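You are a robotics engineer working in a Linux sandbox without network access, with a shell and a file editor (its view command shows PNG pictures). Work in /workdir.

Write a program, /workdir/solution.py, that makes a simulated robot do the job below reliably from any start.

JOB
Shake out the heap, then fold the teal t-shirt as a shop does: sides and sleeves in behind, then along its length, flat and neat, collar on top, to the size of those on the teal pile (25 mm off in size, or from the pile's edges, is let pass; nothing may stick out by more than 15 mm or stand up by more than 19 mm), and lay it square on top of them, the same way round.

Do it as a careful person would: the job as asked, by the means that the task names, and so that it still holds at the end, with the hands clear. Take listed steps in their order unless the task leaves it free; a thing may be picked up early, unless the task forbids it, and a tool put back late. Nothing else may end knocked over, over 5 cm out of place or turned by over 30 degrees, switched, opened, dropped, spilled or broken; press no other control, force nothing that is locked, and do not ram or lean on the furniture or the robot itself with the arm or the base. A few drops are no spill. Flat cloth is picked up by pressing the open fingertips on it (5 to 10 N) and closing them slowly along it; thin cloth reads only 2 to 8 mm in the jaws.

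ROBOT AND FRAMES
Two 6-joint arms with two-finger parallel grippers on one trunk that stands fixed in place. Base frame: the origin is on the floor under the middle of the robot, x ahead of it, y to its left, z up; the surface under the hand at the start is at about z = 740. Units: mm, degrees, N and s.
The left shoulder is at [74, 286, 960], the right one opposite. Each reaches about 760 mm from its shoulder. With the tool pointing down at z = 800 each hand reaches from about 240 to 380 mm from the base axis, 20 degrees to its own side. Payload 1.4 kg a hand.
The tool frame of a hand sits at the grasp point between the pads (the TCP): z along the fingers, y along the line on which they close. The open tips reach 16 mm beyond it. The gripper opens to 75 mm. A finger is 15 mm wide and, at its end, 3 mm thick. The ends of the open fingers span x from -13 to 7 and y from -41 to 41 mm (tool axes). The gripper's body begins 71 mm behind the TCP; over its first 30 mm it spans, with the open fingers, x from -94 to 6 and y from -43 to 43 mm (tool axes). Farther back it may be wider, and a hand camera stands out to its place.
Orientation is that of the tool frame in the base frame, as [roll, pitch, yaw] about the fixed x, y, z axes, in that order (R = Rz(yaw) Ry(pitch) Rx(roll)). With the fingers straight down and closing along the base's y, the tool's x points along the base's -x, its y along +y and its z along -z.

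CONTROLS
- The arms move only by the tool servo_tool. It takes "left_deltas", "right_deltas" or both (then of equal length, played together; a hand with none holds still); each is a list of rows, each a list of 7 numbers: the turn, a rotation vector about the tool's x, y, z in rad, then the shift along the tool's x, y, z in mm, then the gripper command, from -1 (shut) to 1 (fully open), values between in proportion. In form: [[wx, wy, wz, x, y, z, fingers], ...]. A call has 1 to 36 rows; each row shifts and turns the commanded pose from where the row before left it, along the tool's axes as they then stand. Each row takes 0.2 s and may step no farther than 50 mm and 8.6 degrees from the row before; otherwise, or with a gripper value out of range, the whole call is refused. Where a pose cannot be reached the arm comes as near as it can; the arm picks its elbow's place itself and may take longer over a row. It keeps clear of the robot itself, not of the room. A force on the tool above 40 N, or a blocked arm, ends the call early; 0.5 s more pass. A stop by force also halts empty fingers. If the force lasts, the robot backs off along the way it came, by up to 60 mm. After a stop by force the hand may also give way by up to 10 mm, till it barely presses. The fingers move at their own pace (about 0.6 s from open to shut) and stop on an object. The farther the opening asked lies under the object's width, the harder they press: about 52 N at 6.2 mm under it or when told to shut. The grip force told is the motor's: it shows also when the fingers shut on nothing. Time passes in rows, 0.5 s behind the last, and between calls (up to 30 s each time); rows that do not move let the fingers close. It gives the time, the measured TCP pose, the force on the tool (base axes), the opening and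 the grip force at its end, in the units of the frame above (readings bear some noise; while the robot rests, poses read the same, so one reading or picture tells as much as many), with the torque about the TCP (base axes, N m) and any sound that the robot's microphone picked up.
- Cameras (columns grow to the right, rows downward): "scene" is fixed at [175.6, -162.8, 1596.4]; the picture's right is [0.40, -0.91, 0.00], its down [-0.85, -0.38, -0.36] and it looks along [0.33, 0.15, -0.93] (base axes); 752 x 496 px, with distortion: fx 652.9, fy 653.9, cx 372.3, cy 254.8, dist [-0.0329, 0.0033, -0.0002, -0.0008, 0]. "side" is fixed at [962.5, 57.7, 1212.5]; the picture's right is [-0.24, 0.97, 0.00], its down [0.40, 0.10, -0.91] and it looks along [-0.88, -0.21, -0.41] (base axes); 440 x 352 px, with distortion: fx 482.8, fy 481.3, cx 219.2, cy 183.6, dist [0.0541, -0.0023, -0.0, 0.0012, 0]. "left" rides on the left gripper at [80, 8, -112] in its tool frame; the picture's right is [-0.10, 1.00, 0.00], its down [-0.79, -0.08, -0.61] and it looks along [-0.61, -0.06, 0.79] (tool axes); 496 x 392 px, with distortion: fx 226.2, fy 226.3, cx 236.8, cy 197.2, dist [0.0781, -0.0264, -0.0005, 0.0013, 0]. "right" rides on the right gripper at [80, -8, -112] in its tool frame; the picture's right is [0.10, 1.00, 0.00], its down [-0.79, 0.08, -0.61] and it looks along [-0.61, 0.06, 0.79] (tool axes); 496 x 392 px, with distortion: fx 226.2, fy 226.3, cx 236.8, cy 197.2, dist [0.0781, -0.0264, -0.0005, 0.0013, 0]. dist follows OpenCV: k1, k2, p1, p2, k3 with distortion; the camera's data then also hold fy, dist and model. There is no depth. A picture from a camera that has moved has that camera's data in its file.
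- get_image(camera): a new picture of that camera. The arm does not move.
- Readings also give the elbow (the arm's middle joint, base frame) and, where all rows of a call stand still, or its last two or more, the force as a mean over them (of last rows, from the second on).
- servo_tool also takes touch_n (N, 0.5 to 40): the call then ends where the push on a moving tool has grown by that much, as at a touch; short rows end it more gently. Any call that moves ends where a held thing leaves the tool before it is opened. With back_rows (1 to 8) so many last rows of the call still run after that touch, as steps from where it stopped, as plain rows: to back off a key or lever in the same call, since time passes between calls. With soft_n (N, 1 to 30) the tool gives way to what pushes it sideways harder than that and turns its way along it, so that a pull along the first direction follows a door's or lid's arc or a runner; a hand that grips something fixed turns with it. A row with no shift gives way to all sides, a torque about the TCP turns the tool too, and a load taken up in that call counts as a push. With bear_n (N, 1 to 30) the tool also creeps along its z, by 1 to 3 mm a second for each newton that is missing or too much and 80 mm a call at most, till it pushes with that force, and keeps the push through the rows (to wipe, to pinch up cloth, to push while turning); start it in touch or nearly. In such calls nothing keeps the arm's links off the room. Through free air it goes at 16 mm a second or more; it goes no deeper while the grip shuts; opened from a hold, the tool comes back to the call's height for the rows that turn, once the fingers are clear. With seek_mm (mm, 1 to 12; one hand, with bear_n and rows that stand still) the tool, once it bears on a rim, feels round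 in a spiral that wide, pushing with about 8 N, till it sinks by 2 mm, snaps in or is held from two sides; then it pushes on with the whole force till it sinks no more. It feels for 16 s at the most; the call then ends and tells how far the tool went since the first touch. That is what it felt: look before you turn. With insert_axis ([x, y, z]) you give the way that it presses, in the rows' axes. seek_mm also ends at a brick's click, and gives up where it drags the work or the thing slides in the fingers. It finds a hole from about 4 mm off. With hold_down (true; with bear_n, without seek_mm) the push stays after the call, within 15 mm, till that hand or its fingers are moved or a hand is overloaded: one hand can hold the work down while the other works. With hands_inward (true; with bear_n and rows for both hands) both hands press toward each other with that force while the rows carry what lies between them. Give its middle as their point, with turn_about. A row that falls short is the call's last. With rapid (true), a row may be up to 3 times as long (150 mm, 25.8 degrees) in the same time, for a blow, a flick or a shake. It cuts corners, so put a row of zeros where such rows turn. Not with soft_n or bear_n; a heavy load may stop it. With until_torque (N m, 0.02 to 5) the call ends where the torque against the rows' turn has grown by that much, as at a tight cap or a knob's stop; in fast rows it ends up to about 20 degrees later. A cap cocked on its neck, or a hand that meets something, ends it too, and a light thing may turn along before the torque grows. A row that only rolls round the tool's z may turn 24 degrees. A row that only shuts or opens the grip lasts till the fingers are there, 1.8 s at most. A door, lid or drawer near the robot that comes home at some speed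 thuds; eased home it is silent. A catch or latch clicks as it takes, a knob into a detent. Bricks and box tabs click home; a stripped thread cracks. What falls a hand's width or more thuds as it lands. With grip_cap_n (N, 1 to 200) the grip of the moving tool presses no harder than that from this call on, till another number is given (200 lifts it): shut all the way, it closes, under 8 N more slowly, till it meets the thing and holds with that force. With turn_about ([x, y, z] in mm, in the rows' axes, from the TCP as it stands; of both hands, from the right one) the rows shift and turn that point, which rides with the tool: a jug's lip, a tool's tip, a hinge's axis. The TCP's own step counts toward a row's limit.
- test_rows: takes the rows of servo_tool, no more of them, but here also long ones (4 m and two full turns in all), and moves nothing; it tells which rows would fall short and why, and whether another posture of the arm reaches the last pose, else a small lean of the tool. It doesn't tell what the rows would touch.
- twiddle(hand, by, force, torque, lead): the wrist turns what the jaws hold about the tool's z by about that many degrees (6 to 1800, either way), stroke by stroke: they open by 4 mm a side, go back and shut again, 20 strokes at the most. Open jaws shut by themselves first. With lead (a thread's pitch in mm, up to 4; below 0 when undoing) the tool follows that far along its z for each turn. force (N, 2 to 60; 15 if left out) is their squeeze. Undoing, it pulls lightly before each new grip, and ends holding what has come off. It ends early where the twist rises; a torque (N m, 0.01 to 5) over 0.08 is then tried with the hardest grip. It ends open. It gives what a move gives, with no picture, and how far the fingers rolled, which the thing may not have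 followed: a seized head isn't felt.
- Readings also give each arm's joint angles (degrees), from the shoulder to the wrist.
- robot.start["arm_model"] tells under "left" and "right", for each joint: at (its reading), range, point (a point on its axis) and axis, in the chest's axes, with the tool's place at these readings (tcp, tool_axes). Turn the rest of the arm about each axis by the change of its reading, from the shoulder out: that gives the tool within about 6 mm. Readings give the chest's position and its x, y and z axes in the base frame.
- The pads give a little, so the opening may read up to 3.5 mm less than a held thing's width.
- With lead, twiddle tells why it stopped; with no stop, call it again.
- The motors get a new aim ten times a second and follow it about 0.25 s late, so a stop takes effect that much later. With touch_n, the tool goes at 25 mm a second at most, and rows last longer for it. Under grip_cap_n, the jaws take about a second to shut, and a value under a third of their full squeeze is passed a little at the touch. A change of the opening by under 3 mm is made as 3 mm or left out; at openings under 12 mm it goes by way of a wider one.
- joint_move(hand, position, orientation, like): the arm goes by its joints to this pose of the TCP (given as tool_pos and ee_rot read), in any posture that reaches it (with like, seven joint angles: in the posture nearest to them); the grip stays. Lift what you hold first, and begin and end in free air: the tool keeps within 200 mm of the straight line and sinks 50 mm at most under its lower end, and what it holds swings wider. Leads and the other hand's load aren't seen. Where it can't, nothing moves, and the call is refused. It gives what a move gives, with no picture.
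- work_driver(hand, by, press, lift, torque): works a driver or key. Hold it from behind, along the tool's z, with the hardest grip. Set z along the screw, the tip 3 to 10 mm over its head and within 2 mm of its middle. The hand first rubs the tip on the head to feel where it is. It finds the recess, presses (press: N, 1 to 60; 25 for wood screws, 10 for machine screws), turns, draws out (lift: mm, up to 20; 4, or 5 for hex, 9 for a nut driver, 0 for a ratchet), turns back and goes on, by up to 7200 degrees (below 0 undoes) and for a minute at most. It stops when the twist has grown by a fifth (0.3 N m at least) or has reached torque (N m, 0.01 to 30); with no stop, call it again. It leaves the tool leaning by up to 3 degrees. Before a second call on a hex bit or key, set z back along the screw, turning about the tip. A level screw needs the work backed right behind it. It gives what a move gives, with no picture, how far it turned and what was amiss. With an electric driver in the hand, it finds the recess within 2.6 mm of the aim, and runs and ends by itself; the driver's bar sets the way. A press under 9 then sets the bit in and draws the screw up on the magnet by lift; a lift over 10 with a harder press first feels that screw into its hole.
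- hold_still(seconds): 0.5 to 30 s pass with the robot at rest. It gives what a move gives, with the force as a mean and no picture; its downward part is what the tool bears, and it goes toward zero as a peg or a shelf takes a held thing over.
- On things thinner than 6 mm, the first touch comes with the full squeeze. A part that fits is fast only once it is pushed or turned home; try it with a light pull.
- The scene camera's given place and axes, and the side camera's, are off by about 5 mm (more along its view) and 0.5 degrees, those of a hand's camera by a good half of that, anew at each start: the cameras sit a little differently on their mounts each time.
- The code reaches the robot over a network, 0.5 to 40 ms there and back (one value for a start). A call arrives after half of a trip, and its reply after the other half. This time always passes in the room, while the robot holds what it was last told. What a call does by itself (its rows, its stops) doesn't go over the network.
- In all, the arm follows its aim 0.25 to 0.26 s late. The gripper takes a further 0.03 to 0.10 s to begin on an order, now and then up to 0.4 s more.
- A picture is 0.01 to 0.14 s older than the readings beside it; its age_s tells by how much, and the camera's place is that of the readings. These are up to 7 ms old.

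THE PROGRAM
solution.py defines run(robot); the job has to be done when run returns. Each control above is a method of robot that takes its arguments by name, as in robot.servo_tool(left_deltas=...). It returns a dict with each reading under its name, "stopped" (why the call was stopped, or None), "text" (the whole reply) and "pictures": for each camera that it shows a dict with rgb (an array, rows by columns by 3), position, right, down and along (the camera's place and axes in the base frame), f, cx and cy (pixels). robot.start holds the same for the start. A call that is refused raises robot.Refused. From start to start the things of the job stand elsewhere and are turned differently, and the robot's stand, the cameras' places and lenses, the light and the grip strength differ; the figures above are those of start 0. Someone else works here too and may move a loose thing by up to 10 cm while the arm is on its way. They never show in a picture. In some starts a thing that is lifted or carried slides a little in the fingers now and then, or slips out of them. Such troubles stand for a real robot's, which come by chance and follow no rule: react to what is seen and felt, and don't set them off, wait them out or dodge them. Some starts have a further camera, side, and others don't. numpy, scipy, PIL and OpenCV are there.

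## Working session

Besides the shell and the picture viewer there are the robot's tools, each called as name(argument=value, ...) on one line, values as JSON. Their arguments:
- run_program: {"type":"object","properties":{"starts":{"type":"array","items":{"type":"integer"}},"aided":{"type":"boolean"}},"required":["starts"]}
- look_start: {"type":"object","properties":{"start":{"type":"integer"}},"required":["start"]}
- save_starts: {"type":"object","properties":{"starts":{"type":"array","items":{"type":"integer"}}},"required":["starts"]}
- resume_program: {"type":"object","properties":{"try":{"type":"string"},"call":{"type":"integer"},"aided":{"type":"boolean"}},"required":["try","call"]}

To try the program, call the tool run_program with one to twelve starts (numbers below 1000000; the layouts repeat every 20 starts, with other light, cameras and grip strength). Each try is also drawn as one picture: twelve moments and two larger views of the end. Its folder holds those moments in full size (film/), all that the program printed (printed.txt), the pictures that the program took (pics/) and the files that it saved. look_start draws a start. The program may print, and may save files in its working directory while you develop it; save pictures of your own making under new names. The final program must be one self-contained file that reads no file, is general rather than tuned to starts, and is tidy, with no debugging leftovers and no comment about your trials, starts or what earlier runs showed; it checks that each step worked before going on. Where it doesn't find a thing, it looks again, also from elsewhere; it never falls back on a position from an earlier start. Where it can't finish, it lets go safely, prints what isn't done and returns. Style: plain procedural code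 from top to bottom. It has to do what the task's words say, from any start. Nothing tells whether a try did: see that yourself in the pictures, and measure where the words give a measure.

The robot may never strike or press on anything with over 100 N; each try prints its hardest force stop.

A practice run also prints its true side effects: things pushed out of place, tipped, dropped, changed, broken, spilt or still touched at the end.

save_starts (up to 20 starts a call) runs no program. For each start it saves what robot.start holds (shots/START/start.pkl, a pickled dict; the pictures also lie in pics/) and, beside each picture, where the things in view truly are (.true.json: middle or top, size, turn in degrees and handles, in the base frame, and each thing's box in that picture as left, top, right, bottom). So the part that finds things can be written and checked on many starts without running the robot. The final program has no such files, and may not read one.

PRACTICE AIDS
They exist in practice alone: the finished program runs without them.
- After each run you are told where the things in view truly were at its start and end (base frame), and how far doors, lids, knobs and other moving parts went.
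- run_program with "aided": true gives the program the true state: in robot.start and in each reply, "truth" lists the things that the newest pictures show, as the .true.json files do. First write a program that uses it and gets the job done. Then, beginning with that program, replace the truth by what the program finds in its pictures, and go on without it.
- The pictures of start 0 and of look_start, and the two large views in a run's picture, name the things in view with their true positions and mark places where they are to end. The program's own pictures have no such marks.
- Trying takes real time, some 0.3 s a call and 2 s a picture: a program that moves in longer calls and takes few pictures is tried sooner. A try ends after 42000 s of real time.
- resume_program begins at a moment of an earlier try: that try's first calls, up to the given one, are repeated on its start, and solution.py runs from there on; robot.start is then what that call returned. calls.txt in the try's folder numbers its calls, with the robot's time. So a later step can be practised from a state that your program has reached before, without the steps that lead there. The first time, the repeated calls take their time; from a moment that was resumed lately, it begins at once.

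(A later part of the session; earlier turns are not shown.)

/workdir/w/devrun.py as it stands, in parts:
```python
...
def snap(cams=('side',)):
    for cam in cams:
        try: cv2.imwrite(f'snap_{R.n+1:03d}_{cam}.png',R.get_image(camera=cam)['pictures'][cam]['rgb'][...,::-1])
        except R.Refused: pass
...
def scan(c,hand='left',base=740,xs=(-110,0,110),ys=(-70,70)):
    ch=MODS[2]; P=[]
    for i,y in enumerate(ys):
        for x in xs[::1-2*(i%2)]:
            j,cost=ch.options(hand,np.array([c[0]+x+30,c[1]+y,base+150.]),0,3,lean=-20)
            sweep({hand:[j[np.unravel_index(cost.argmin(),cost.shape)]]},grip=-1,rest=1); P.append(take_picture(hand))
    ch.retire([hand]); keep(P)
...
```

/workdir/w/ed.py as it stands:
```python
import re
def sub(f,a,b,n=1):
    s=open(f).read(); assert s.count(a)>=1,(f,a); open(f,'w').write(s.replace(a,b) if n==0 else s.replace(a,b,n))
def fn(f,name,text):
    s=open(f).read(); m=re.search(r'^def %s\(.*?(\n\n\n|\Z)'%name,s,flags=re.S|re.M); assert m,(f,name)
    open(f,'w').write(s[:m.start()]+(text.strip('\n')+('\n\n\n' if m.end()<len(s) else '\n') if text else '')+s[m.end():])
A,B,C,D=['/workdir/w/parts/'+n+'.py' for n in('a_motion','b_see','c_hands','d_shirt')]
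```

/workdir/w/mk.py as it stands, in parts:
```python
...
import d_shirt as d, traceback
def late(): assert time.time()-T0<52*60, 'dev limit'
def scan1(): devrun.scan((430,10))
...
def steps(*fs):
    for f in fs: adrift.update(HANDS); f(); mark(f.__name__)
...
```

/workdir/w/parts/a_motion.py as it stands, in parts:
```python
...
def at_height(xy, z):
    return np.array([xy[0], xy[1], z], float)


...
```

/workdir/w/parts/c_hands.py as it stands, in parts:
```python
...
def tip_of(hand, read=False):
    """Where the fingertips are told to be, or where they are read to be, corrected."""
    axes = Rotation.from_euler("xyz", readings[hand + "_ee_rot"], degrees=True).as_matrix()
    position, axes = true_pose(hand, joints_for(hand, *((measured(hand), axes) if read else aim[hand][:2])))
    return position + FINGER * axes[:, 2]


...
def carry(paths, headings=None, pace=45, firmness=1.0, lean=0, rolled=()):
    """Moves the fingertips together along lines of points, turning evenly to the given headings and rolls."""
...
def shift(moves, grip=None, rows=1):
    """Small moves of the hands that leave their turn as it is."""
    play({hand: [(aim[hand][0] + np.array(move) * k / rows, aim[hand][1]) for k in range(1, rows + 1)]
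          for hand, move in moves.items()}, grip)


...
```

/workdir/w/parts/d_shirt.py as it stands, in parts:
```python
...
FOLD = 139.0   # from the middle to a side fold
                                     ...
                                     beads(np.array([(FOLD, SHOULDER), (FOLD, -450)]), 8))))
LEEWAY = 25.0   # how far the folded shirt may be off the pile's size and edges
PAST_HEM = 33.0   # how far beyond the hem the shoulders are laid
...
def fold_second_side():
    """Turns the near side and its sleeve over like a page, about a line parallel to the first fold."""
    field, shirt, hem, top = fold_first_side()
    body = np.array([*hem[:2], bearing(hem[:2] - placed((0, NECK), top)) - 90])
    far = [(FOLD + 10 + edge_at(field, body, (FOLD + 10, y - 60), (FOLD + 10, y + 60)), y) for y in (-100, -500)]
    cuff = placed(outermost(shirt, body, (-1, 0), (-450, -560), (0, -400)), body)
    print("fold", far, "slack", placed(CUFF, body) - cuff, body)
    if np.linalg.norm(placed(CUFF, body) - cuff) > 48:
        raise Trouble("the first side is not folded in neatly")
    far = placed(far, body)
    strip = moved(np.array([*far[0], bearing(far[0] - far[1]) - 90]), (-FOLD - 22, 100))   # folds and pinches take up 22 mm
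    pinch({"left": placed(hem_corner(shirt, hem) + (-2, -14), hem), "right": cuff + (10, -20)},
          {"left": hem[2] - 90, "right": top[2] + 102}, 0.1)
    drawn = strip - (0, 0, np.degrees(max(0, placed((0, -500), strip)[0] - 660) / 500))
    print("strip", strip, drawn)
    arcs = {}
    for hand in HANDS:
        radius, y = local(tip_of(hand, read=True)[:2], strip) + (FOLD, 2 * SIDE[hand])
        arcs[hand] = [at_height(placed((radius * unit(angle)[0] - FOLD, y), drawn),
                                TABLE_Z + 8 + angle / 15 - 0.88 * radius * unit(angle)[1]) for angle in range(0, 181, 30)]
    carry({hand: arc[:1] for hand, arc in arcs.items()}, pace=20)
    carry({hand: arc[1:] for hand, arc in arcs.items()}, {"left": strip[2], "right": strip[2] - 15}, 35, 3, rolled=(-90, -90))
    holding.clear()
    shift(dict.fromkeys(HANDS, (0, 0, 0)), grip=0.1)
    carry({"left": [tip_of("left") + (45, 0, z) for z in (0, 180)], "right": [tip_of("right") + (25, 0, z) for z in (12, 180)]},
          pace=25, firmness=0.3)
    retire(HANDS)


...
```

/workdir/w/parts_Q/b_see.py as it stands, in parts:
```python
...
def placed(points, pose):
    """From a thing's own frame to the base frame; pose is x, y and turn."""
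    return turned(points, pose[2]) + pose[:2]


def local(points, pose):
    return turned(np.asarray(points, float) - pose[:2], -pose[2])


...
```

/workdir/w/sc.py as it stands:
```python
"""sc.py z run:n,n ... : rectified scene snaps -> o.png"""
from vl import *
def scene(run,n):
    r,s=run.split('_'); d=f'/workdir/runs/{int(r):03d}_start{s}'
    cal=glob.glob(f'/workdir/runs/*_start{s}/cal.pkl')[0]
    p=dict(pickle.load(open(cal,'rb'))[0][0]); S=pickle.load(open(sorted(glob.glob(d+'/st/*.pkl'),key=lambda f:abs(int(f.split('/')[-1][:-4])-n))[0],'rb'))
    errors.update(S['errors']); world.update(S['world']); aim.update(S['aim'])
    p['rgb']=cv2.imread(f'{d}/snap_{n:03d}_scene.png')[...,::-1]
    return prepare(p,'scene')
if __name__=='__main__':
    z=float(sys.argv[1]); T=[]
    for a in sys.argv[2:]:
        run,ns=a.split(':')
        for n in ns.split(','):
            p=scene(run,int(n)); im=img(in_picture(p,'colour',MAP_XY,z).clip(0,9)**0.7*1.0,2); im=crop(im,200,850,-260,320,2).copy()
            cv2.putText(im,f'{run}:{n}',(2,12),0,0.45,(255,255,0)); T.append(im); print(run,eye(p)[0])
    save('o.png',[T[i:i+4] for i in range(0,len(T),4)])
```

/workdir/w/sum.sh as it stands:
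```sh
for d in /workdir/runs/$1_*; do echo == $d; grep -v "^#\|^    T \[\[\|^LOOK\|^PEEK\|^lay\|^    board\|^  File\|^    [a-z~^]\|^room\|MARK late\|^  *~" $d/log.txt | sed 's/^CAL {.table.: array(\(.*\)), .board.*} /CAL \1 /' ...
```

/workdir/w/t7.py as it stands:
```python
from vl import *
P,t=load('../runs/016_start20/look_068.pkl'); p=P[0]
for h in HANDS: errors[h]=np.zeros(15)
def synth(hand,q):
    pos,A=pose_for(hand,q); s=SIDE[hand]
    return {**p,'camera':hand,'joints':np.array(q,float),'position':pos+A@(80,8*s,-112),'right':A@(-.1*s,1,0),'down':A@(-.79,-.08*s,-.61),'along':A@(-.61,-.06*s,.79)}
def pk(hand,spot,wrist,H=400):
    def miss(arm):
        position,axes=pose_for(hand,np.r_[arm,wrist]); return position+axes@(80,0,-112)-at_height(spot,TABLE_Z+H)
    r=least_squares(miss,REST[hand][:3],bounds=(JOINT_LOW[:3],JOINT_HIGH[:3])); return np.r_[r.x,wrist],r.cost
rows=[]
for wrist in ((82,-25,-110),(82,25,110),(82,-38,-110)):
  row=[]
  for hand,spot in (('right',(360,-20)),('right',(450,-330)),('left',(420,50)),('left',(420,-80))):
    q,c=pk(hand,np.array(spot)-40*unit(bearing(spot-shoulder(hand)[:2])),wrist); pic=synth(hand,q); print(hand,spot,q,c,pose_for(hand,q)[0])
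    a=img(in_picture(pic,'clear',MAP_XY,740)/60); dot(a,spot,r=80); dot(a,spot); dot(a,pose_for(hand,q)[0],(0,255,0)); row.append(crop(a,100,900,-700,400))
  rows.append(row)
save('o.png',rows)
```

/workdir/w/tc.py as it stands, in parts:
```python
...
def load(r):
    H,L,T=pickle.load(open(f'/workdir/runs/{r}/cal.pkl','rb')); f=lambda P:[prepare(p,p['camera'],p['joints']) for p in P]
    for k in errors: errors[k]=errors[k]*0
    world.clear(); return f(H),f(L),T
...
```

```bash
cd /workdir; cp -r w/parts w/parts_R; cd w; python3 - <<'E'
from ed import *
s=open(D).read()
a=s.index("    arcs = {}\n    for hand in HANDS:\n        radius, y"); b=s.index("    holding.clear()\n    shift(dict.fromkeys(HANDS, (0, 0, 0)), grip=0.1)")
s=s[:a]+'''    arcs = {}
    for hand in HANDS:
        radius, y = local(tip_of(hand, read=True)[:2], strip) + (FOLD, 2 * SIDE[hand])
        arcs[hand] = [at_height(placed((-share * radius - FOLD, y + aside), drawn), TABLE_Z + z) for share, aside, z in PAGE_TURN[hand]]
    carry({hand: arc[:1] for hand, arc in arcs.items()}, pace=20)
    carry({"right": arcs["right"][1:-5]}, {"right": strip[2] + 20}, 30, 3, rolled=(0, -60))
    devrun.snap(("side", "scene"))
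    carry({hand: arc[-5:] for hand, arc in arcs.items()}, {"left": strip[2], "right": strip[2] - 15}, 35, 3, rolled=(-90, -90))
'''+s[b:]
s=s.replace('''LEEWAY = 25.0''','''# The hands' ways over the second fold: a share of their distance from it, a step towards the hem, and a height.
# The sleeve goes first, and so low that it rolls over as a whole; lifted high, its free corner would flop back.
PAGE_TURN = {"left": ((-1, 0, 8), (-0.9, 0, 25), (-0.45, 0, 58), (0.2, 0, 72), (0.75, 0, 50), (1, 0, 20)),
             "right": ((-1, 0, 8), (-0.84, 8, 40), (-0.58, 25, 55), (-0.29, 40, 60),
                       (0, 45, 70), (0.34, 42, 100), (0.62, 30, 100), (0.86, 10, 62), (1, 0, 20))}
LEEWAY = 25.0''')
open(D,'w').write(s)
E
cd /workdir; cat w/ft.py; python3 w/ft.py 085_start203/st/116 "fold_second_side()" 2>&1 | tail -20
```

```text
"""ft.py state 'code': run code on the fake robot"""
import sys,pickle,types; sys.path[:0]=['/workdir/w','/workdir/w/parts']
import fake, devrun
from d_shirt import *
import d_shirt as d
def setup(st):
    global r
    S=pickle.load(open(f'/workdir/runs/{st}.pkl','rb')); world.update(S['world']); errors.update(S['errors'])
    r=fake.Fake(); devrun.setall('robot',r); readings.update(r.start); devrun.MODS[2].devrun=d.devrun=types.SimpleNamespace(snap=lambda *a:print({h:(tip_of(h),joints_for(h,*aim[h][:2])) for h in HANDS}))
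    for h in HANDS: aim[h]=[measured(h),None,1.0]; adopt_measured(h); adrift.clear()
def pics(f):
    P,W,E,T=pickle.load(open(f'/workdir/runs/{f}.pkl','rb')); return [prepare(p,p['camera'],p['joints']) for p in P]
if __name__=='__main__': setup(sys.argv[1]); exec(sys.argv[2])
Traceback (most recent call last):
  File "/workdir/w/ft.py", line 13, in <module>
    if __name__=='__main__': setup(sys.argv[1]); exec(sys.argv[2])
                                                 ~~~~^^^^^^^^^^^^^
  File "<string>", line 1, in <module>
  File "/workdir/w/parts/d_shirt.py", line 322, in fold_second_side
    field, shirt, hem, top = fold_first_side()
                             ~~~~~~~~~~~~~~~^^
  File "/workdir/w/parts/d_shirt.py", line 308, in fold_first_side
    field, shirt, hem, top, face_up = find_flat_shirt()
                                      ~~~~~~~~~~~~~~~^^
  File "/workdir/w/parts/d_shirt.py", line 293, in find_flat_shirt
    pictures = look()
  File "/workdir/w/parts/b_see.py", line 294, in look
    pictures += [take_picture(hand) for hand in hands]
                 ~~~~~~~~~~~~^^^^^^
  File "/workdir/w/parts/b_see.py", line 286, in take_picture
    return prepare(robot.get_image(camera=camera)["pictures"][camera], camera, joints)
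                   ^^^^^^^^^^^^^^^
AttributeError: 'Fake' object has no attribute 'get_image'
```

```bash
cd /workdir; cat /tmp/t7.py; python3 w/ft.py 085_start203/st/116 "d.look=lambda:pics('086_start203/look_125'); retire(HANDS); fold_second_side()" 2>&1 | tail -20
python3 w/mk.py 085_start203 116 - <<'E'
steps(fold_second_side)
snap(('side','scene'))
devrun.scan((640,-170),'right',xs=(-150,-90),ys=(-60,60))
E
```

```text
import glob,re,c_hands,sc
d.devrun.keep=lambda *a:0; V=1
d.devrun.snap=lambda *a:V and print('   ',*[(tip_of(h),np.array(stance(h))) for h in HANDS])
def setw(f): W,E=pickle.load(open(f'runs/{f}.pkl','rb'))[1:3]; world.update(W); errors.update(E); holding.clear(); d.look=lambda *a:pics(f)
for run,l1,l2,sn in (('083_start165',155,174,('83_165',180)),('083_start177',157,175,('83_177',178)),('080_start156',154,172,('80_156',178))):
    A=dict(aim); S=sc.scene(*sn); aim.update(A)
    setw(f'{run}/look_{l1}'); L=[pics(f'{run}/look_{l2}')[0],S,S,S]; d.take_picture=lambda c:L.pop(0)
    fold_length()
for y in (80,120,160): print([(x,round(awkwardness('left',np.array([x,y,767.]),-42,1,43,-57),1)) for x in range(740,820,10)])
inspect [682.6 296.2  -3.5] 1.0 [690.3 284.5  -2.9] 0.9111111111111111
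print 0.0
fold [(161.0, -100), (153.0, -500)] slack [ 0.5 13. ] [682.6 296.2  -2.2]
strip [684.7 299.3  -3.3] [684.7 299.3  -3.3]
{'left': (array([444.4, 296.3, 748. ]), array([ -6.5,  39.4, 104.1,  35.9,  -1.1,  85.5])), 'right': (array([ 459.2, -176.6,  800. ]), array([ 22.5,  46.3,  78.2,  56.6,  -1.7, -54.2]))}
```

resume_program(try="085_start203", call=116, aided=true)

```text
start 203: the program ran to its end; ended at 204 s after 32 calls; force stops 0; side effects: shirt board was pushed out of place; picture: runs/087_start203/film.png
truly, at the start (base frame, mm): teal t-shirt middle [503.0, -74.0, 784.0], its own corners (two of the hem, then the upper outer ends) [[500.0, 20.0, 744.0], [521.0, -86.0, 742.0], [382.0, 13.0, 752.0], [566.0, -8.0, 741.0]], the middle of its top edge [465.0, -182.0, 745.0], 12% lying open; folded teal t-shirt middle [392.0, -472.0, 777.0], turned -86.0 degrees; folded teal t-shirt middle [398.0, -477.0, 758.0], turned -89.0 degrees; shirt board middle [400.0, -475.0, 744.0], turned -88.0 degrees; smoked cupboard door middle [-67.0, 484.0, 1228.0], turned to 0.0 degrees (shut 0.0, open 110.0)
truly, at the end (base frame, mm): teal t-shirt middle [678.0, -68.0, 747.0], its own corners (two of the hem, then the upper outer ends) [[640.0, 293.0, 755.0], [749.0, 270.0, 747.0], [638.0, -265.0, 745.0], [713.0, -224.0, 754.0]], the middle of its top edge [666.0, -369.0, 742.0], 56% lying open
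truly, parts that move: smoked cupboard door turns from 0 (shut) to 110 (open) degrees: 0 at the start, 0 to 0 on the way, 0 at the end
```

```bash
cd /workdir; cat runs/087_start203/log.txt | cut -c1-200 | tail -32; cd w; cat > cu.py <<'E'
"""cu.py run_start:n : close-up pictures of a scan"""
import cv2,numpy as np,glob,pickle,sys
r,n=sys.argv[1].split(':'); r,s=r.split('_'); d=f'../runs/{int(r):03d}_start{s}'
f=f'{d}/look_{int(n):03d}.pkl' if n else sorted(glob.glob(d+'/look_*'))[-1]; print(f)
P=pickle.load(open(f,'rb'))[0]
ims=[cv2.resize(p['rgb'][:260,:,::-1],None,fx=1.4,fy=1.4,interpolation=cv2.INTER_CUBIC) for p in P]
cv2.imwrite('o.png',np.clip(np.vstack([np.hstack(ims[i:i+2]) for i in range(0,len(ims),2)])*1.3,0,255).astype('uint8'))
E
python3 cu.py 87_203:
```

```text
#123 2r 176.5s 8R  |l 335,260,1116 e1,-2,5 F-0,1,-2 w0.0 |r 336,-304,1115 e-1,-4,4 F1,-0,2 w0.0
#124 1r 177.2s 0  |l 334,261,1110 e0,-0,-1 F1,-1,2 w0.0 |r 336,-304,1115 e-1,-4,4 F0,-0,1 w0.0
#125 1r 178.0s 0  |l 334,261,1110 e0,-0,-1 F1,-1,2 w0.0 |r 337,-301,1111 e-0,-1,-1 F1,-0,0 w0.0
LOOK 125
    T [[457, 307, 742], [752, 268, 747], [632, -263, 751], [322, -206, 741]] neck [659, -367, 742] open 0.78 top 780.0
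inspect [682.5 296.2  -3.5] 1.0 [690.2 284.6  -2.9] 0.9111111111111111
print 0.0
fold [(161.0, -100), (153.0, -500)] slack [ 0.5 13. ] [682.5 296.2  -2.2]
#126 2r 180.4s 7R  |l 452,295,827 e1,-0,4 F1,-0,0 w41.2 |r 321,-205,827 e2,3,2 F0,-1,2 w41.2
#127 3r 181.4s 2  |l 452,295,777 e2,-0,5 F-0,-1,1 w41.2 |r 320,-207,776 e1,1,3 F0,-1,1 w41.2
#128 15r 182.7s 4  |l 453,295,756 e8,-0,14 F-0,-2,9 w41.2 |r 322,-207,758 e6,2,11 F-1,1,9 w40.9
#129 11r 183.7s 1  |l 464,295,756 e19,-1,15 F1,-1,7 w2.2 |r 332,-204,758 e16,5,11 F-1,-0,8 w2.2
strip [684.6 299.3  -3.3] [684.6 299.3  -3.3]
#130 12r 184.6s 2  |l 466,296,765 e1,-1,4 F-3,-1,0 w2.2 |r 335,-205,767 e1,1,4 F-2,-1,0 w2.2
    T [[467, 307, 749], [749, 270, 747], [632, -263, 751], [335, -208, 749]] neck [659, -367, 742] open 0.77 top 780.0
#131 33r 187.4s 11  |r 465,-173,817 e-1,0,3 F-4,-1,-0 w2.2
    T [[467, 307, 749], [749, 270, 747], [632, -263, 751], [463, -176, 799]] neck [659, -367, 742] open 0.74 top 814.0
#134 46r 191.0s 14  |l 621,287,778 e0,-2,5 F1,-1,0 w2.2 |r 690,-220,775 e-1,2,5 F-1,0,1 w2.2
    T [[623, 297, 760], [750, 270, 747], [631, -265, 745], [697, -228, 759]] neck [659, -367, 742] open 0.55 top 779.0
#135 13r 192.1s 1  |l 621,287,778 e0,-2,5 F-3,1,-0 w41.2 |r 692,-222,776 e0,1,6 F-3,-0,1 w40.9
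#136 21r 194.8s 10  |l 662,288,943 e-1,-1,-9 F7,-1,2 w41.2 |r 715,-225,935 e1,-2,-11 F6,2,0 w41.2
#137 3r 197.0s 8R  |l 338,261,1113 e4,-0,2 F2,0,2 w41.2 |r 341,-301,1114 e4,-1,2 F2,-0,1 w41.2
MARK fold_second_side 137 20:21:14
    T [[640, 293, 755], [749, 270, 747], [638, -265, 745], [713, -224, 754]] neck [666, -369, 742] open 0.56 top 773.0
    board [399.0, -601.0, 744.0] 2.0 [ 398.2 -603.6    2.1]
#140 3r 198.6s 5R  |r 515,-235,902 e-4,-4,-2 F-7,-1,-2 w0.0
#142 2r 199.7s 2R  |r 574,-231,904 e-2,-0,2 F-2,-0,-0 w0.0
#144 1r 200.9s 3R  |r 575,-110,905 e-1,2,4 F1,1,1 w0.0
#146 1r 201.9s 2R  |r 521,-116,902 e2,-4,-1 F2,0,-0 w0.0
#148 2r 203.7s 6R  |r 340,-300,1109 e3,0,-2 F1,0,2 w0.0
PEEK 148
    T [[640, 293, 755], [749, 270, 747], [638, -265, 745], [713, -224, 754]] neck [666, -369, 742] open 0.56 top 773.0
../runs/087_start203/look_148.pkl
```

View /workdir/w/o.png

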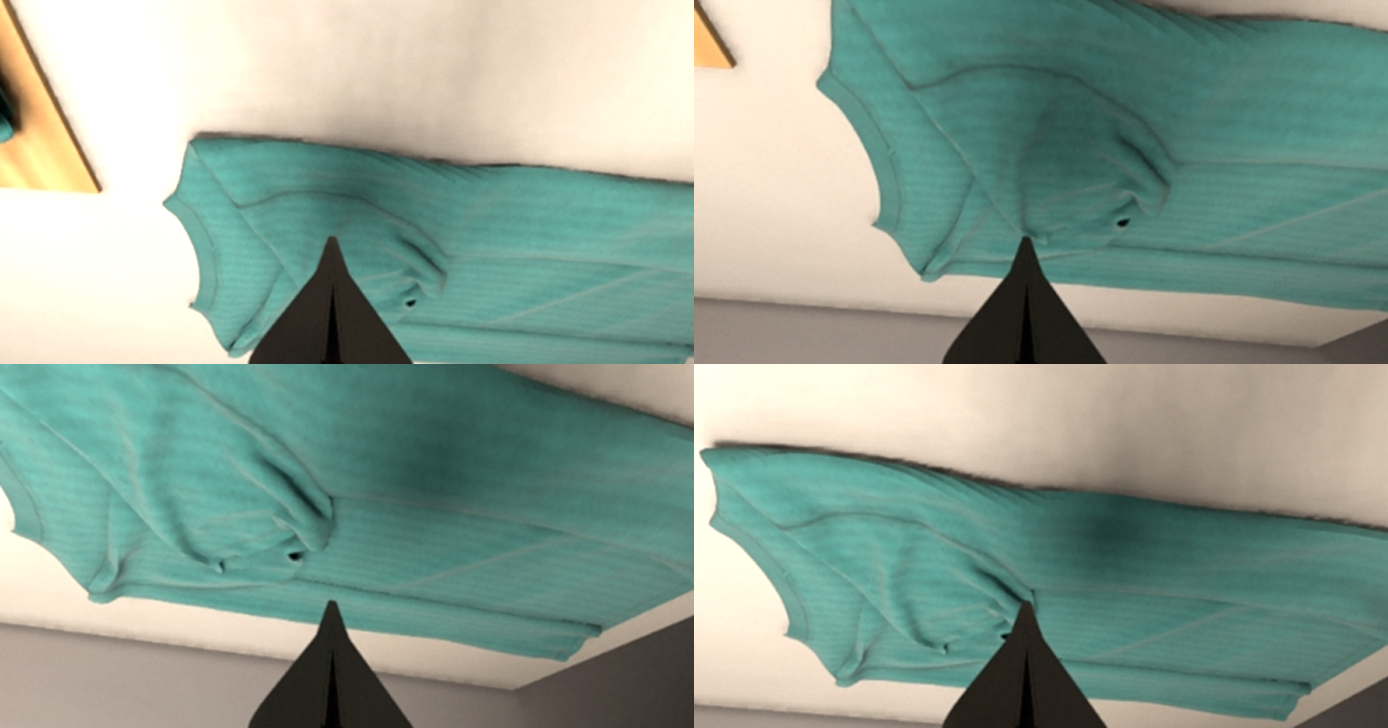

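```bash
cd /workdir/w; python3 hm.py 86_203:159 87_203:148; python3 sc.py 760 86_203:150 87_203:133,139
```

```text
86_203 [ 284.1  -88.3 1725.5]
87_203 [ 284.1  -88.3 1725.5]
87_203 [ 284.1  -88.3 1725.5]
```

View /workdir/w/o3.png

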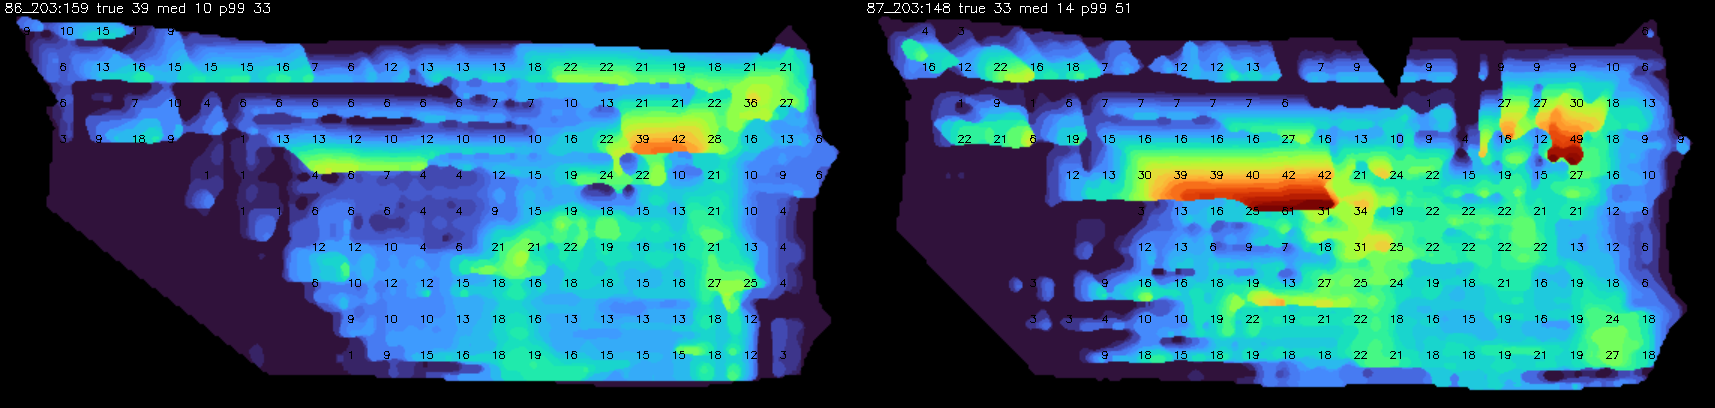

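View /workdir/w/o.png

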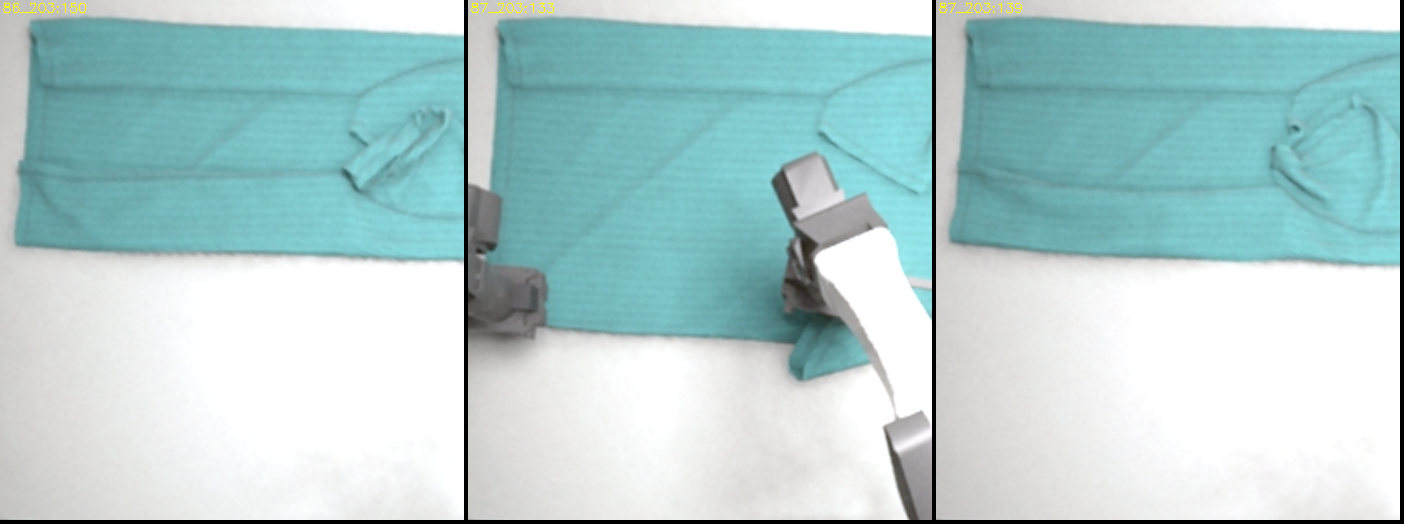

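```bash
cd /workdir; grep -h "^widths\|^lane" runs/08[0-5]*/log.txt | cut -c1-150; cd w; python3 - <<'E'
from ed import *
sub(D,"(0.62, 30, 100), (0.86, 10, 62), (1, 0, 20))}","(0.64, 28, 100), (0.9, 6, 66), (1.04, -3, 27))}")
E
cd ..; python3 w/ft.py 085_start203/st/116 "d.look=lambda:pics('086_start203/look_125'); retire(HANDS); fold_second_side()" 2>&1 | tail -3; python3 w/ft.py 077_start130/st/116 "$(cat /tmp/t8.py)" 2>&1 | tail -12 | cut -c1-200; cat w/parts/b_see.py
```

```text
widths [282.5, 285.0, 287.0]
lane 119.5 {'left': -634.0, 'right': -642.0} [767.6 285.7 -37.8] [749.3 292.8 -34.6] 279.5
widths [285.5, 281.0, 293.0]
lane 123.5 {'left': -646.5, 'right': -640.5} [724.8 277.5 -32.5] [712.5 268.3 -30.8] 289.5
widths [272.0, 288.5, 296.0]
lane 120.0 {'left': -639.0, 'right': -646.0} [786.7 288.2 -41. ] [766.2 293.5 -37.6] 275.5
widths [273.0, 277.5, 286.5]
lane 120.25 {'left': -641.0, 'right': -646.0} [754.6 247.8 -38.3] [759.4 243.6 -37.9] 277.0
widths [278.0, 282.0, 283.0]
lane 119.0 {'left': -648.5, 'right': -641.5} [757.2 278.1 -38.1] [752.1 281.9 -36.6] 273.0
widths [270.5, 279.5, 280.0]
lane 117.75 {'left': -644.5, 'right': -649.0} [776.7 284.7 -40.4] [768.2 291.4 -37.9] 275.5
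widths [284.5, 286.0, 280.0]
lane 112.25 {'left': -643.5, 'right': -659.0} [768.  300.9 -39.4] [760.8 306.4 -37.4] 288.5
fold [(161.0, -100), (153.0, -500)] slack [ 0.5 13. ] [682.6 296.2  -2.2]
strip [684.7 299.3  -3.3] [684.7 299.3  -3.3]
{'left': (array([444.4, 296.3, 748. ]), array([ -6.5,  39.4, 104.1,  35.9,  -1.1,  85.5])), 'right': (array([ 459.2, -176.6,  800. ]), array([ 22.5,  46.3,  78.2,  56.6,  -1.7, -54.2]))}
Traceback (most recent call last):
  File "/workdir/w/ft.py", line 13, in <module>
    if __name__=='__main__': setup(sys.argv[1]); exec(sys.argv[2])
                                                 ~~~~^^^^^^^^^^^^^
  File "<string>", line 8, in <module>
  File "/workdir/w/parts/d_shirt.py", line 571, in stack
    fetch_board(packet)
    ~~~~~~~~~~~^^^^^^^^
  File "/workdir/w/parts/d_shirt.py", line 562, in fetch_board
    move_board(moved(goal, (-25, -300)), in_line)
    ~~~~~~~~~~^^^^^^^^^^^^^^^^^^^^^^^^^^^^^^^^^^^
TypeError: <lambda>() takes 1 positional argument but 2 were given
from a_motion import *
# ---------------------------------------------------------------- outlines on the table

TABLE_SIZE = (800.0, 1400.0)
BOARD_SIZE = (392.0, 322.0)
PILE_SIZE = (372.0, 286.0)
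PILE_OFFSET = np.array([-7.0, 4.0])   # where the pile's top shirt lies on the board
PILE_Z = TABLE_Z + 47
# Landmarks: their size, the layer of a picture that shows their edge, its height and its least step.
TABLE = {"table": (TABLE_SIZE, "light", TABLE_Z, 0.12)}
BOARD = {"board": (BOARD_SIZE, "wood", TABLE_Z + 5, 0.35)}

# The map of the table top: cell size, and the place of every cell.
CELL = 2.5
MAP_ORIGIN = np.array([50.0, -1000.0])
MAP_XY = MAP_ORIGIN + CELL * np.moveaxis(np.mgrid[:440, :640], 0, -1)


def rectangle(length, width):
    return np.array([(-1, -1), (1, -1), (1, 1), (-1, 1), (-1, -1)]) * (length / 2, width / 2)


def turned(points, degrees):
    c, s = unit(degrees)
    return np.asarray(points, float) @ np.array([[c, s], [-s, c]])


def placed(points, pose):
    """From a thing's own frame to the base frame; pose is x, y and turn."""
    return turned(points, pose[2]) + pose[:2]


def local(points, pose):
    return turned(np.asarray(points, float) - pose[:2], -pose[2])


def inside(points, pose, size, margin=0):
    return (np.abs(local(points, pose)) < np.array(size) / 2 - margin).all(-1)


def beads(corners, spacing):
    """Points along a counter-clockwise line of corners, and their outward normals."""
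    points, normals = [], []
    for a, b in zip(corners[:-1], corners[1:]):
        length = np.linalg.norm(b - a)
        count = max(1, round(length / spacing))
        points += [a + (b - a) * (k + 0.5) / count for k in range(count)]
        normals += [turned((b - a) / length, -90)] * count
    return np.array(points), np.array(normals)


def on_map(field, points):
    cells = (np.asarray(points, float) - MAP_ORIGIN) / CELL
    return ndimage.map_coordinates(np.asarray(field, np.float32), np.moveaxis(cells, -1, 0).reshape(2, -1),
                                   order=1).reshape(cells.shape[:-1])


def slopes_of(field, band):
    """The field's gradient on a map of half the size, smoothed over band mm; nan counts as no slope."""
    slopes = np.gradient(cv2.GaussianBlur(np.asarray(field, np.float32), (5, 5), 1)[::2, ::2])
    return np.array([cv2.GaussianBlur(np.nan_to_num(slope), (0, 0), band / CELL / 2) for slope in slopes])


def best_poses(slopes, points, normals, turns):
    """For each turn, the place where a field falls off most across the outline; best first."""
    shape = (384, 480)
    spectra = np.fft.rfft2(slopes, shape)
    found = []
    for turn in turns:
        cells = np.round(turned(points, turn) / (2 * CELL)).astype(int) % shape
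        kernel = np.zeros((2, *shape), np.float32)
        np.add.at(kernel, (slice(None), *cells.T), -turned(normals, turn).T)
        score = np.fft.irfft2((spectra * np.fft.rfft2(kernel).conj()).sum(0), shape)
        score = score[:slopes.shape[1], :slopes.shape[2]]
        cell = np.unravel_index(score.argmax(), score.shape)
        found.append((score[cell], np.array([*(MAP_ORIGIN + 2 * CELL * np.array(cell)), turn])))
    return [pose for _, pose in sorted(found, key=lambda item: -item[0])]


def edge_offsets(value_at, points, normals, reach, least, most=np.inf):
    """How far along each normal the value falls most steeply, down to most under its peak; nan where it does not."""
    steps = np.arange(-reach - 4, reach + 4.01, 1.0)
    values = value_at(points[:, None] + normals[:, None] * steps[:, None])
    values = np.maximum(values, np.fmax.reduce(values, axis=1, keepdims=True) - most)
    falls = ndimage.gaussian_filter1d(values[:, :-8] - values[:, 8:], 1.5, axis=1)
    best = np.nan_to_num(falls).argmax(1)
    sure = (falls[np.arange(len(best)), best] > least) & (best > 0) & (best < falls.shape[1] - 1)
    return np.where(sure, steps[best + 4], np.nan)


def settle(field, points, normals, pose, reaches=(25, 12, 8)):
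    """Draws an outline onto the field's edge; gives the pose and what is left at each point."""
    def offsets(reach):
        return edge_offsets(lambda p: on_map(field, p), placed(points, pose), turned(normals, pose[2]), reach, 0.3)

    pose = np.array(pose, float)
    for reach in reaches:
        off = offsets(reach)
        sure = np.isfinite(off)
        if sure.sum() < 5:
            break
        across = turned(normals[sure], pose[2])
        goal = placed(points[sure], pose) + across * off[sure, None]
        pose = pose + least_squares(
            lambda step: np.r_[((placed(points[sure], pose + step) - goal) * across).sum(1), 0.05 * step],
            np.zeros(3), loss="cauchy", f_scale=reach / 3).x
    return pose, offsets(30)


# ---------------------------------------------------------------- seeing

# Two postures of both arms; their four pictures cover the part of the table that is in reach.
VIEWS = ({"left": (2, 25, 79, 71, -43, -100), "right": (52, -2, 91, 74, -28, -106)},
         {"left": (-55, 3, 69, 79, 37, 110), "right": (-16, 24, 60, 82, -24, -110)})
# Lower views, like the stances of the work, that serve to calibrate the arms: left x, y, heading, tilt.
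NEAR_VIEWS = ((300, 300, 0, 0), (600, 300, 0, 30), (300, 200, 60, 0), (350, 330, -70, 0))
# What the shut gripper hides of its own camera's picture, in focal lengths from the centre.
GRIPPER_SHADOW = np.array([(-0.08, -0.22), (0.08, -0.22), (0.38, 0.22), (0.44, 0.41), (0.86, 0.45),
                           (0.86, 1.5), (-0.86, 1.5), (-0.86, 0.45), (-0.44, 0.41), (-0.38, 0.22)])
BEAM = (160.0, 440.0, 900.0)   # how far the robot's own beam reaches ahead, sideways and up

# How large each part of a camera's error is likely to be.
HAND_SPREAD = np.array([0.5, 0.5, 0.5, 3.5, 1.5, 3.5, 2.5, 2.5, 2.5, 0.3, 0.3, 0.3, 2, 2, 2.5])
SPREAD = {"left": HAND_SPREAD, "right": HAND_SPREAD, "scene": np.array([0.35, 0.35, 0.35, 3.5, 3.5, 3.5])}

world = {}   # the poses of the table, the board and the pile, as last seen


def prepare(picture, camera, joints=None):
    """Adds to a picture its brightness, tealness and woodness, and how far each pixel is from its rims."""
    rgb = picture["rgb"].astype(np.float32)
    clear = np.ones(rgb.shape[:2], np.uint8)
    if camera in HANDS:
        shadow = GRIPPER_SHADOW * picture["f"] + (picture["cx"], picture["cy"])
        cv2.fillPoly(clear, [shadow.round().astype(np.int32)], 0)
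    bright, spread = rgb.mean(2), np.ptp(rgb, axis=2)
    plain = (clear > 0) & (spread < 0.35 * bright)
    white = np.median(rgb[plain & (bright >= np.percentile(bright[plain], 60))], axis=0)
    red, green, blue = np.moveaxis(cv2.GaussianBlur(rgb / white, (0, 0), 0.6), -1, 0)
    light = np.log((red + green + blue) / 3 + 0.05)
    teal = np.clip((np.minimum(green, 1.15 * blue) - red) / (green + red + 0.08) / 0.27, 0, 1)
    return {**picture, "camera": camera, "joints": joints,
            "colour": np.dstack([red, green, blue]),
            "light": light, "teal": teal,
            "cloth": np.where((teal < 0.4) & (light < -1.1), np.float32("nan"), teal),
            "wood": np.clip((red - blue) / (red + blue + 0.15) / 0.27, 0, 1),
            "clear": cv2.distanceTransform(np.pad(clear, 1), cv2.DIST_L2, 3)[1:-1, 1:-1]}


def eye(picture, error=None):
    """True place and axes of the camera that took a picture."""
    camera = picture["camera"]
    error = errors[camera] if error is None else error
    place, axes = np.array(picture["position"]), np.array([picture["right"], picture["down"], picture["along"]]).T
    if camera in HANDS:
        read_tool, read_axes = pose_for(camera, picture["joints"])
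        true_tool, true_axes = true_pose(camera, picture["joints"], error)
        turn = true_axes @ read_axes.T
        place, axes = true_tool + turn @ (place - read_tool), turn @ axes
    return place + axes @ error[-3:], axes @ cv2.Rodrigues(np.radians(error[-6:-3]))[0]


def in_picture(picture, layer, points, z, error=None):
    """A layer of the picture at points of a level plane; nan where these are not in view."""
    place, axes = eye(picture, error)
    rays = (points - place[:2]) @ axes[:2] + (z - place[2]) * axes[2]
    x, y = np.moveaxis(np.clip(rays[..., :2] / np.maximum(rays[..., 2:], 1), -1.4, 1.4), -1, 0)
    k1, k2, p1, p2, k3 = picture["dist"]
    r2 = x * x + y * y
    scale = 1 + k1 * r2 + k2 * r2 ** 2 + k3 * r2 ** 3
    u = (picture["f"] * (x * scale + 2 * p1 * x * y + p2 * (r2 + 2 * x * x)) + picture["cx"]).astype(np.float32)
    v = (picture["fy"] * (y * scale + p1 * (r2 + 2 * y * y) + 2 * p2 * x * y) + picture["cy"]).astype(np.float32)
    passing = place[:2] + (points - place[:2]) * (place[2] - BEAM[2]) / (place[2] - z)
    hidden = (np.minimum(passing, points)[..., 0] < BEAM[0]) & (np.abs(passing[..., 1]) < BEAM[1])
    values = cv2.remap(picture[layer], u, v, cv2.INTER_LINEAR)
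    values[hidden | (r2 > 1.95) | (cv2.remap(picture["clear"], u, v, cv2.INTER_LINEAR) < 2)] = np.nan
    return values


def chart(pictures, layer, z, past_pile=False):
    """Maps a layer at height z, each cell mostly from the picture that sees it best; nan where none does."""
    total, weights = 0, 0
    for picture in pictures:
        place, _ = eye(picture)
        slant = np.linalg.norm(MAP_XY - place[:2], axis=-1) / (place[2] - z)
        margin = np.nan_to_num(in_picture(picture, "clear", MAP_XY, z))
        values = in_picture(picture, layer, MAP_XY, z)
        weight = np.minimum(margin / 15, 1) ** 2 / (0.4 + slant ** 2) ** 4
        if past_pile:
            for height in (z, PILE_Z):
                passing = place[:2] + (MAP_XY - place[:2]) * (place[2] - height) / (place[2] - z)
                weight *= ~inside(passing, world["board"], BOARD_SIZE, -5)
        weight = (weight[..., None] if values.ndim == 3 else weight) * np.isfinite(values)
        total, weights = total + weight * np.nan_to_num(values), weights + weight
    return (total / np.where(weights > 1e-8, weights, np.nan)).astype(np.float32)


def sightings(picture, landmarks, reach):
    """Rays to where a picture shows the landmarks' edges, with the points of the edges that they belong to."""
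    place, axes = eye(picture)
    for name, (size, layer, z, least) in landmarks.items():
        points, normals = beads(rectangle(*size), 12)
        where, across = placed(points, world[name]), turned(normals, world[name][2])
        most = 0.3 if name == "table" and reach > 15 else np.inf   # beyond the table there are stronger edges
        off = edge_offsets(lambda p: in_picture(picture, layer, p, z), where, across, reach, least, most)
        rays = np.c_[where + across * off[:, None], np.full(len(off), z)] - place
        pixel = np.maximum((rays ** 2).sum(1) / (place[2] - z) / 230, 1.2)
        shaded = (normals[:, 0] > 0.5) & (name == "table")   # the wall's shadow blurs the far edge
        sure = pixel < 9
        yield name, z, rays[sure] @ axes, points[sure], normals[sure], (pixel + 12 * shaded)[sure]


def align(pictures, landmarks, reaches, cameras=()):
    """Adjusts the landmarks' poses, and these cameras' errors, till all pictures agree on the landmarks' edges.

    Gives the number of sightings that then agree."""
    unknowns = {**{camera: errors[camera] for camera in cameras}, **{name: world[name] for name in landmarks}}
    state = np.concatenate(list(unknowns.values()))
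    cuts = np.cumsum([len(value) for value in unknowns.values()])[:-1]
    prior = np.diag(np.concatenate([SPREAD[camera] ** -2 for camera in cameras] + [np.zeros(3 * len(landmarks))]))

    def misfit(values):
        trial, terms = dict(zip(unknowns, np.split(values, cuts))), []
        for picture, edges in zip(pictures, seen):
            place, axes = eye(picture, trial.get(picture["camera"]))
            for name, z, rays, points, normals, pixel in edges:
                rays = rays @ axes.T
                hits = place[:2] + rays[:, :2] * (z - place[2]) / rays[:, 2:]
                terms.append(((local(hits, trial[name]) - points) * normals).sum(1) / pixel)
        return np.concatenate(terms)

    for reach in reaches:
        seen = [list(sightings(picture, landmarks, reach)) for picture in pictures]
        off = misfit(state)
        slopes = np.array([misfit(state + nudge) - off for nudge in 0.01 * np.eye(len(state))]).T / 0.01
        step = np.zeros(len(state))
        for tolerance in np.geomspace(reach / 3, max(0.5, reach / 12), 12):
            weighted = slopes.T * 0.3 / tolerance ** 2 / (1 + ((off + slopes @ step) / tolerance) ** 2)
            step = -np.linalg.solve(weighted @ slopes + prior + 1e-3 * np.eye(len(state)),
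                                    weighted @ off + prior @ state)
        state = state + step
        for name, value in zip(unknowns, np.split(state, cuts)):
            (errors if name in errors else world)[name] = value
    return np.sum(np.abs(misfit(state)) < 1)


def best_wrist(pictures, landmarks):
    """Tries all likely offsets of a wrist and gives those that show the landmarks' edges best."""
    trials = np.mgrid[-9:9.1:1, -4:4.1:1, -10:10.1:1.25].reshape(3, -1).T @ np.eye(3, len(HAND_SPREAD), 3)
    oddness = ((trials / HAND_SPREAD) ** 2).sum(1)
    trials, score = trials[oddness < 10], -oddness[oddness < 10] / 4
    for name, (size, layer, z, least) in landmarks.items():
        points, normals = beads(rectangle(*size), 25)
        where, across = placed(points, world[name]), turned(normals, world[name][2])
        line = where[:, None] + across[:, None] * np.array([-35, -12, 12])[:, None]
        for index, trial in enumerate(trials):
            for picture in pictures:
                deep, inside, outside = in_picture(picture, layer, line, z, trial).T
                score[index] += np.nansum(np.clip((inside - outside) / least, 0, 2) * (deep > outside))
    return trials[score.argmax()]


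def calibrate(high, low, nudge):
    """Finds the table, the board, and how the arms and cameras truly stand; gives the share of the edges that agree."""
    errors.update({camera: 0 * error for camera, error in errors.items()})
    slopes = sum(slopes_of(in_picture(picture, "light", MAP_XY, TABLE_Z), 20) for picture in high)
    world["table"] = best_poses(slopes, *beads(rectangle(*TABLE_SIZE), 20), range(-30, 31, 2))[0] + nudge
    align(high, TABLE, (80, 60, 40, 20), errors)
    slopes = sum(slopes_of(in_picture(picture, "teal", MAP_XY, PILE_Z), 15) for picture in high)
    world["board"] = best_poses(slopes, *beads(rectangle(*PILE_SIZE), 10), range(-44, 45, 2))[0]
    align(high, TABLE | BOARD, (35, 20), errors)
    for hand in HANDS:
        errors[hand] = best_wrist([picture for picture in high if picture["camera"] == hand], TABLE | BOARD)
    agreeing = align(high + low, TABLE | BOARD, (30, 25, 20, 12, 8, 6, 6), errors)
    return agreeing / sum(len(edge[2]) for picture in high + low for edge in sightings(picture, TABLE | BOARD, 30))


def find_board(pictures):
    wood = np.where(inside(MAP_XY, world["table"], TABLE_SIZE, -40), chart(pictures, "wood", TABLE_Z + 5), np.nan)
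    world["board"] = best_poses(slopes_of(wood, 5), *beads(rectangle(*BOARD_SIZE), 10), range(-44, 45, 2))[0]
    align(pictures, BOARD, (15, 8, 6))


def take_picture(camera):
    joints = joints_for(camera, *aim[camera][:2]) if camera in HANDS else None
    return prepare(robot.get_image(camera=camera)["pictures"][camera], camera, joints)


def look(hands=HANDS):
    """Pictures of the table from above, by the cameras of these empty hands."""
    pictures = []
    for view in VIEWS:
        sweep({hand: [view[hand]] for hand in hands}, grip=-1, rest=1)
        pictures += [take_picture(hand) for hand in hands]
    go_to_rest(hands)
    return pictures


def find_bearings():
    """Looks from above and from nearby, and calibrates by what is seen."""
    high, low = [take_picture("scene")] + look(), []
    for x, y, heading, tilt in NEAR_VIEWS:
        sweep({hand: [joints_for(hand, np.array([x, y * SIDE[hand], 940.0]), tool_axes(heading * SIDE[hand], tilt))]
               for hand in HANDS}, rest=1)
        low += [take_picture(hand) for hand in HANDS]
    go_to_rest(HANDS)
    nudges = ((0, 0, 0), (35, 0, 0), (-35, 0, 0), (0, 35, 0), (0, -35, 0))
    if not any(calibrate(high, low, nudge) > 0.83 for nudge in nudges):
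        raise Trouble("the table and the pile are not seen clearly")
```

```bash
cd /workdir; sed -i 's/T0<52\*60/T0<72*60/' w/mk.py; python3 w/mk.py 075_start86 84 'pass'; rm -rf w/parts_R; cp -r w/parts w/parts_R
```

```text
(no output)
```

run_program(starts=[211,220], aided=true)

```text
start 211: the program ran to its end; ended at 261 s after 196 calls; force stops 0; side effects: shirt board was pushed out of place; picture: runs/088_start211/film.png
truly, at the start (base frame, mm): teal t-shirt middle [533.0, -44.0, 784.0], its own corners (two of the hem, then the upper outer ends) [[525.0, 49.0, 744.0], [552.0, -55.0, 742.0], [408.0, 36.0, 752.0], [593.0, 24.0, 741.0]], the middle of its top edge [501.0, -154.0, 745.0], 12% lying open
truly, at the end (base frame, mm): teal t-shirt middle [350.0, 19.0, 753.0], its own corners (two of the hem, then the upper outer ends) [[639.0, 110.0, 755.0], [637.0, -10.0, 746.0], [274.0, 40.0, 757.0], [239.0, -23.0, 770.0]], the middle of its top edge [298.0, 20.0, 776.0], 37% lying open; folded teal t-shirt middle [422.0, -578.0, 777.0], turned -94.0 degrees
truly, parts that move: smoked cupboard door turns from 0 (shut) to 110 (open) degrees: 0 at the start, 0 to 0 on the way, 0 at the end

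start 220: the program ran to its end; ended at 315 s after 247 calls; force stops 1, the hardest at 40 N; side effects: shirt board was pushed out of place; picture: runs/088_start220/film.png
truly, at the start (base frame, mm): teal t-shirt middle [497.0, -159.0, 784.0], its own corners (two of the hem, then the upper outer ends) [[482.0, -252.0, 744.0], [482.0, -144.0, 742.0], [599.0, -268.0, 752.0], [422.0, -211.0, 741.0]], the middle of its top edge [556.0, -61.0, 745.0], 12% lying open; folded teal t-shirt middle [355.0, -511.0, 777.0], turned -103.0 degrees; folded teal t-shirt middle [360.0, -518.0, 758.0], turned -105.0 degrees; shirt board middle [362.0, -517.0, 744.0], turned -104.0 degrees
truly, at the end (base frame, mm): teal t-shirt middle [642.0, -126.0, 750.0], its own corners (two of the hem, then the upper outer ends) [[702.0, 260.0, 745.0], [384.0, 60.0, 742.0], [671.0, -194.0, 759.0], [462.0, -153.0, 741.0]], the middle of its top edge [690.0, -424.0, 750.0], 49% lying open
truly, parts that move: smoked cupboard door turns from 0 (shut) to 110 (open) degrees: 0 at the start, 0 to 0 on the way, 0 at the end
```

```bash
cd /workdir; sh w/sum.sh 088 170
```

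```text
== /workdir/runs/088_start211
CALSHARE 0.9318637274549099
CAL [ 605.7, -301. ,   -0.3] [-1.5 -2.7  0.2]
[445. 290.   0.]
MARK cal 24 20:25:12
board [ 452.5 -519.7   -1.8] goal [ 395. -599.    0.]
MARK make_room 39 20:26:10
MARK take_heap 53 20:28:36
diagonal 775.3029420668704
sleeve [908.1 239.9 -48.2] 0.8811881188118812
neck [898.5 248.5 -46.6] 0.8913043478260869 [ 5.3 -1.8]
MARK take_shoulders 92 20:39:59
shoulders 411.1610720057788
corner [ 388.2 -104.3] [386.4 -51.8] -145.5805360028894
side 617.6275568743637
   !! left hand out of reach, approached as far as the arm can: row 1 (row 1: the arm is stretched; short by 0.0 mm and 4.0 degrees)
MARK take_one_side 126 20:51:00
inspect [681.5 300.4  -2.3] 1.0 [688.1 286.6  -2.7] 0.9777777777777777
print 0.0
fold [(163.0, -100), (159.0, -500)] slack [-4.7  6.9] [681.5 300.4  -2.1]
strip [684.6 301.9  -2.7] [684.6 301.9  -2.8]
MARK fold_second_side 147 20:54:38
widths [290.0, 288.0, 289.0]
swing [803.2 259.1 -45.9] 0
MARK swing_round 164 20:56:36
end [776.6 290.9 -40.7] 0.7294117647058823
lane 121.0 {'left': -646.0, 'right': -643.0} [775.4 291.9 -39.7] [765.1 300.  -37.2] 290.0
fold_length: the left hand has lost the cloth
011 039 048 062 084 109 135 156 173 
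== /workdir/runs/088_start220
CALSHARE 1.0240174672489082
CAL [ 552.9, -418.8,  -14.5] [-1.6  1.5  0.3]
[445. 240.   0.]
MARK cal 24 20:25:13
board [ 360.4 -515.5  -13.7] goal [ 315. -649.    0.]
make_room: stopped in row 8 (right hand): the force on the tool passed its limit at 40 N (the readings are from after the stop); the commanded pose is now the measured on
board [ 360.4 -515.5  -13.7] goal [ 315. -649.    0.]
MARK make_room 51 20:26:06
MARK take_heap 65 20:27:03
diagonal 772.2816334439943
sleeve [958.7 120.3 -47. ] 0.9801980198019802
neck [962.  113.5 -47.2] 1.0 [ 1.4 -5.5]
MARK take_shoulders 106 20:38:37
shoulders 428.61095719163404
corner [ 409.4 -182.5] [ 388.8 -108.8] -204.30547859581702
side 607.0705309008192
MARK take_one_side 140 20:48:30
inspect [701.9 268.9  -1.5] 0.9183673469387754 [718.7 260.4  -2.6] 0.8444444444444444
print 0.0
fold [(145.0, -100), (140.0, -500)] slack [-15.9 -20.4] [701.9 268.9  -1.1]
strip [687.2 271.2  -1.8] [687.2 271.2  -3.1]
MARK fold_second_side 162 20:52:43
widths [295.5, 293.5, 306.0]
swing [816.  222.5 -50.1] 0
MARK swing_round 179 20:54:55
end [802.2 250.3 -44.2] 0.5411764705882353
fold_length: an edge of the shirt is not where it should be
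MARK make_room 194 20:55:28
MARK take_heap 208 20:56:35
diagonal 725.0117575129199
sleeve [1025.9  138.7  -34.3] 0.5544554455445545
neck [1068.6  106.2  -39.6] 0.34782608695652173 [-12.5  -7.2]
take_shoulders: the left hand cannot reach [ 521. -237.  758.]
011 051 060 074 097 124 149 171 188 203 217 237 
```

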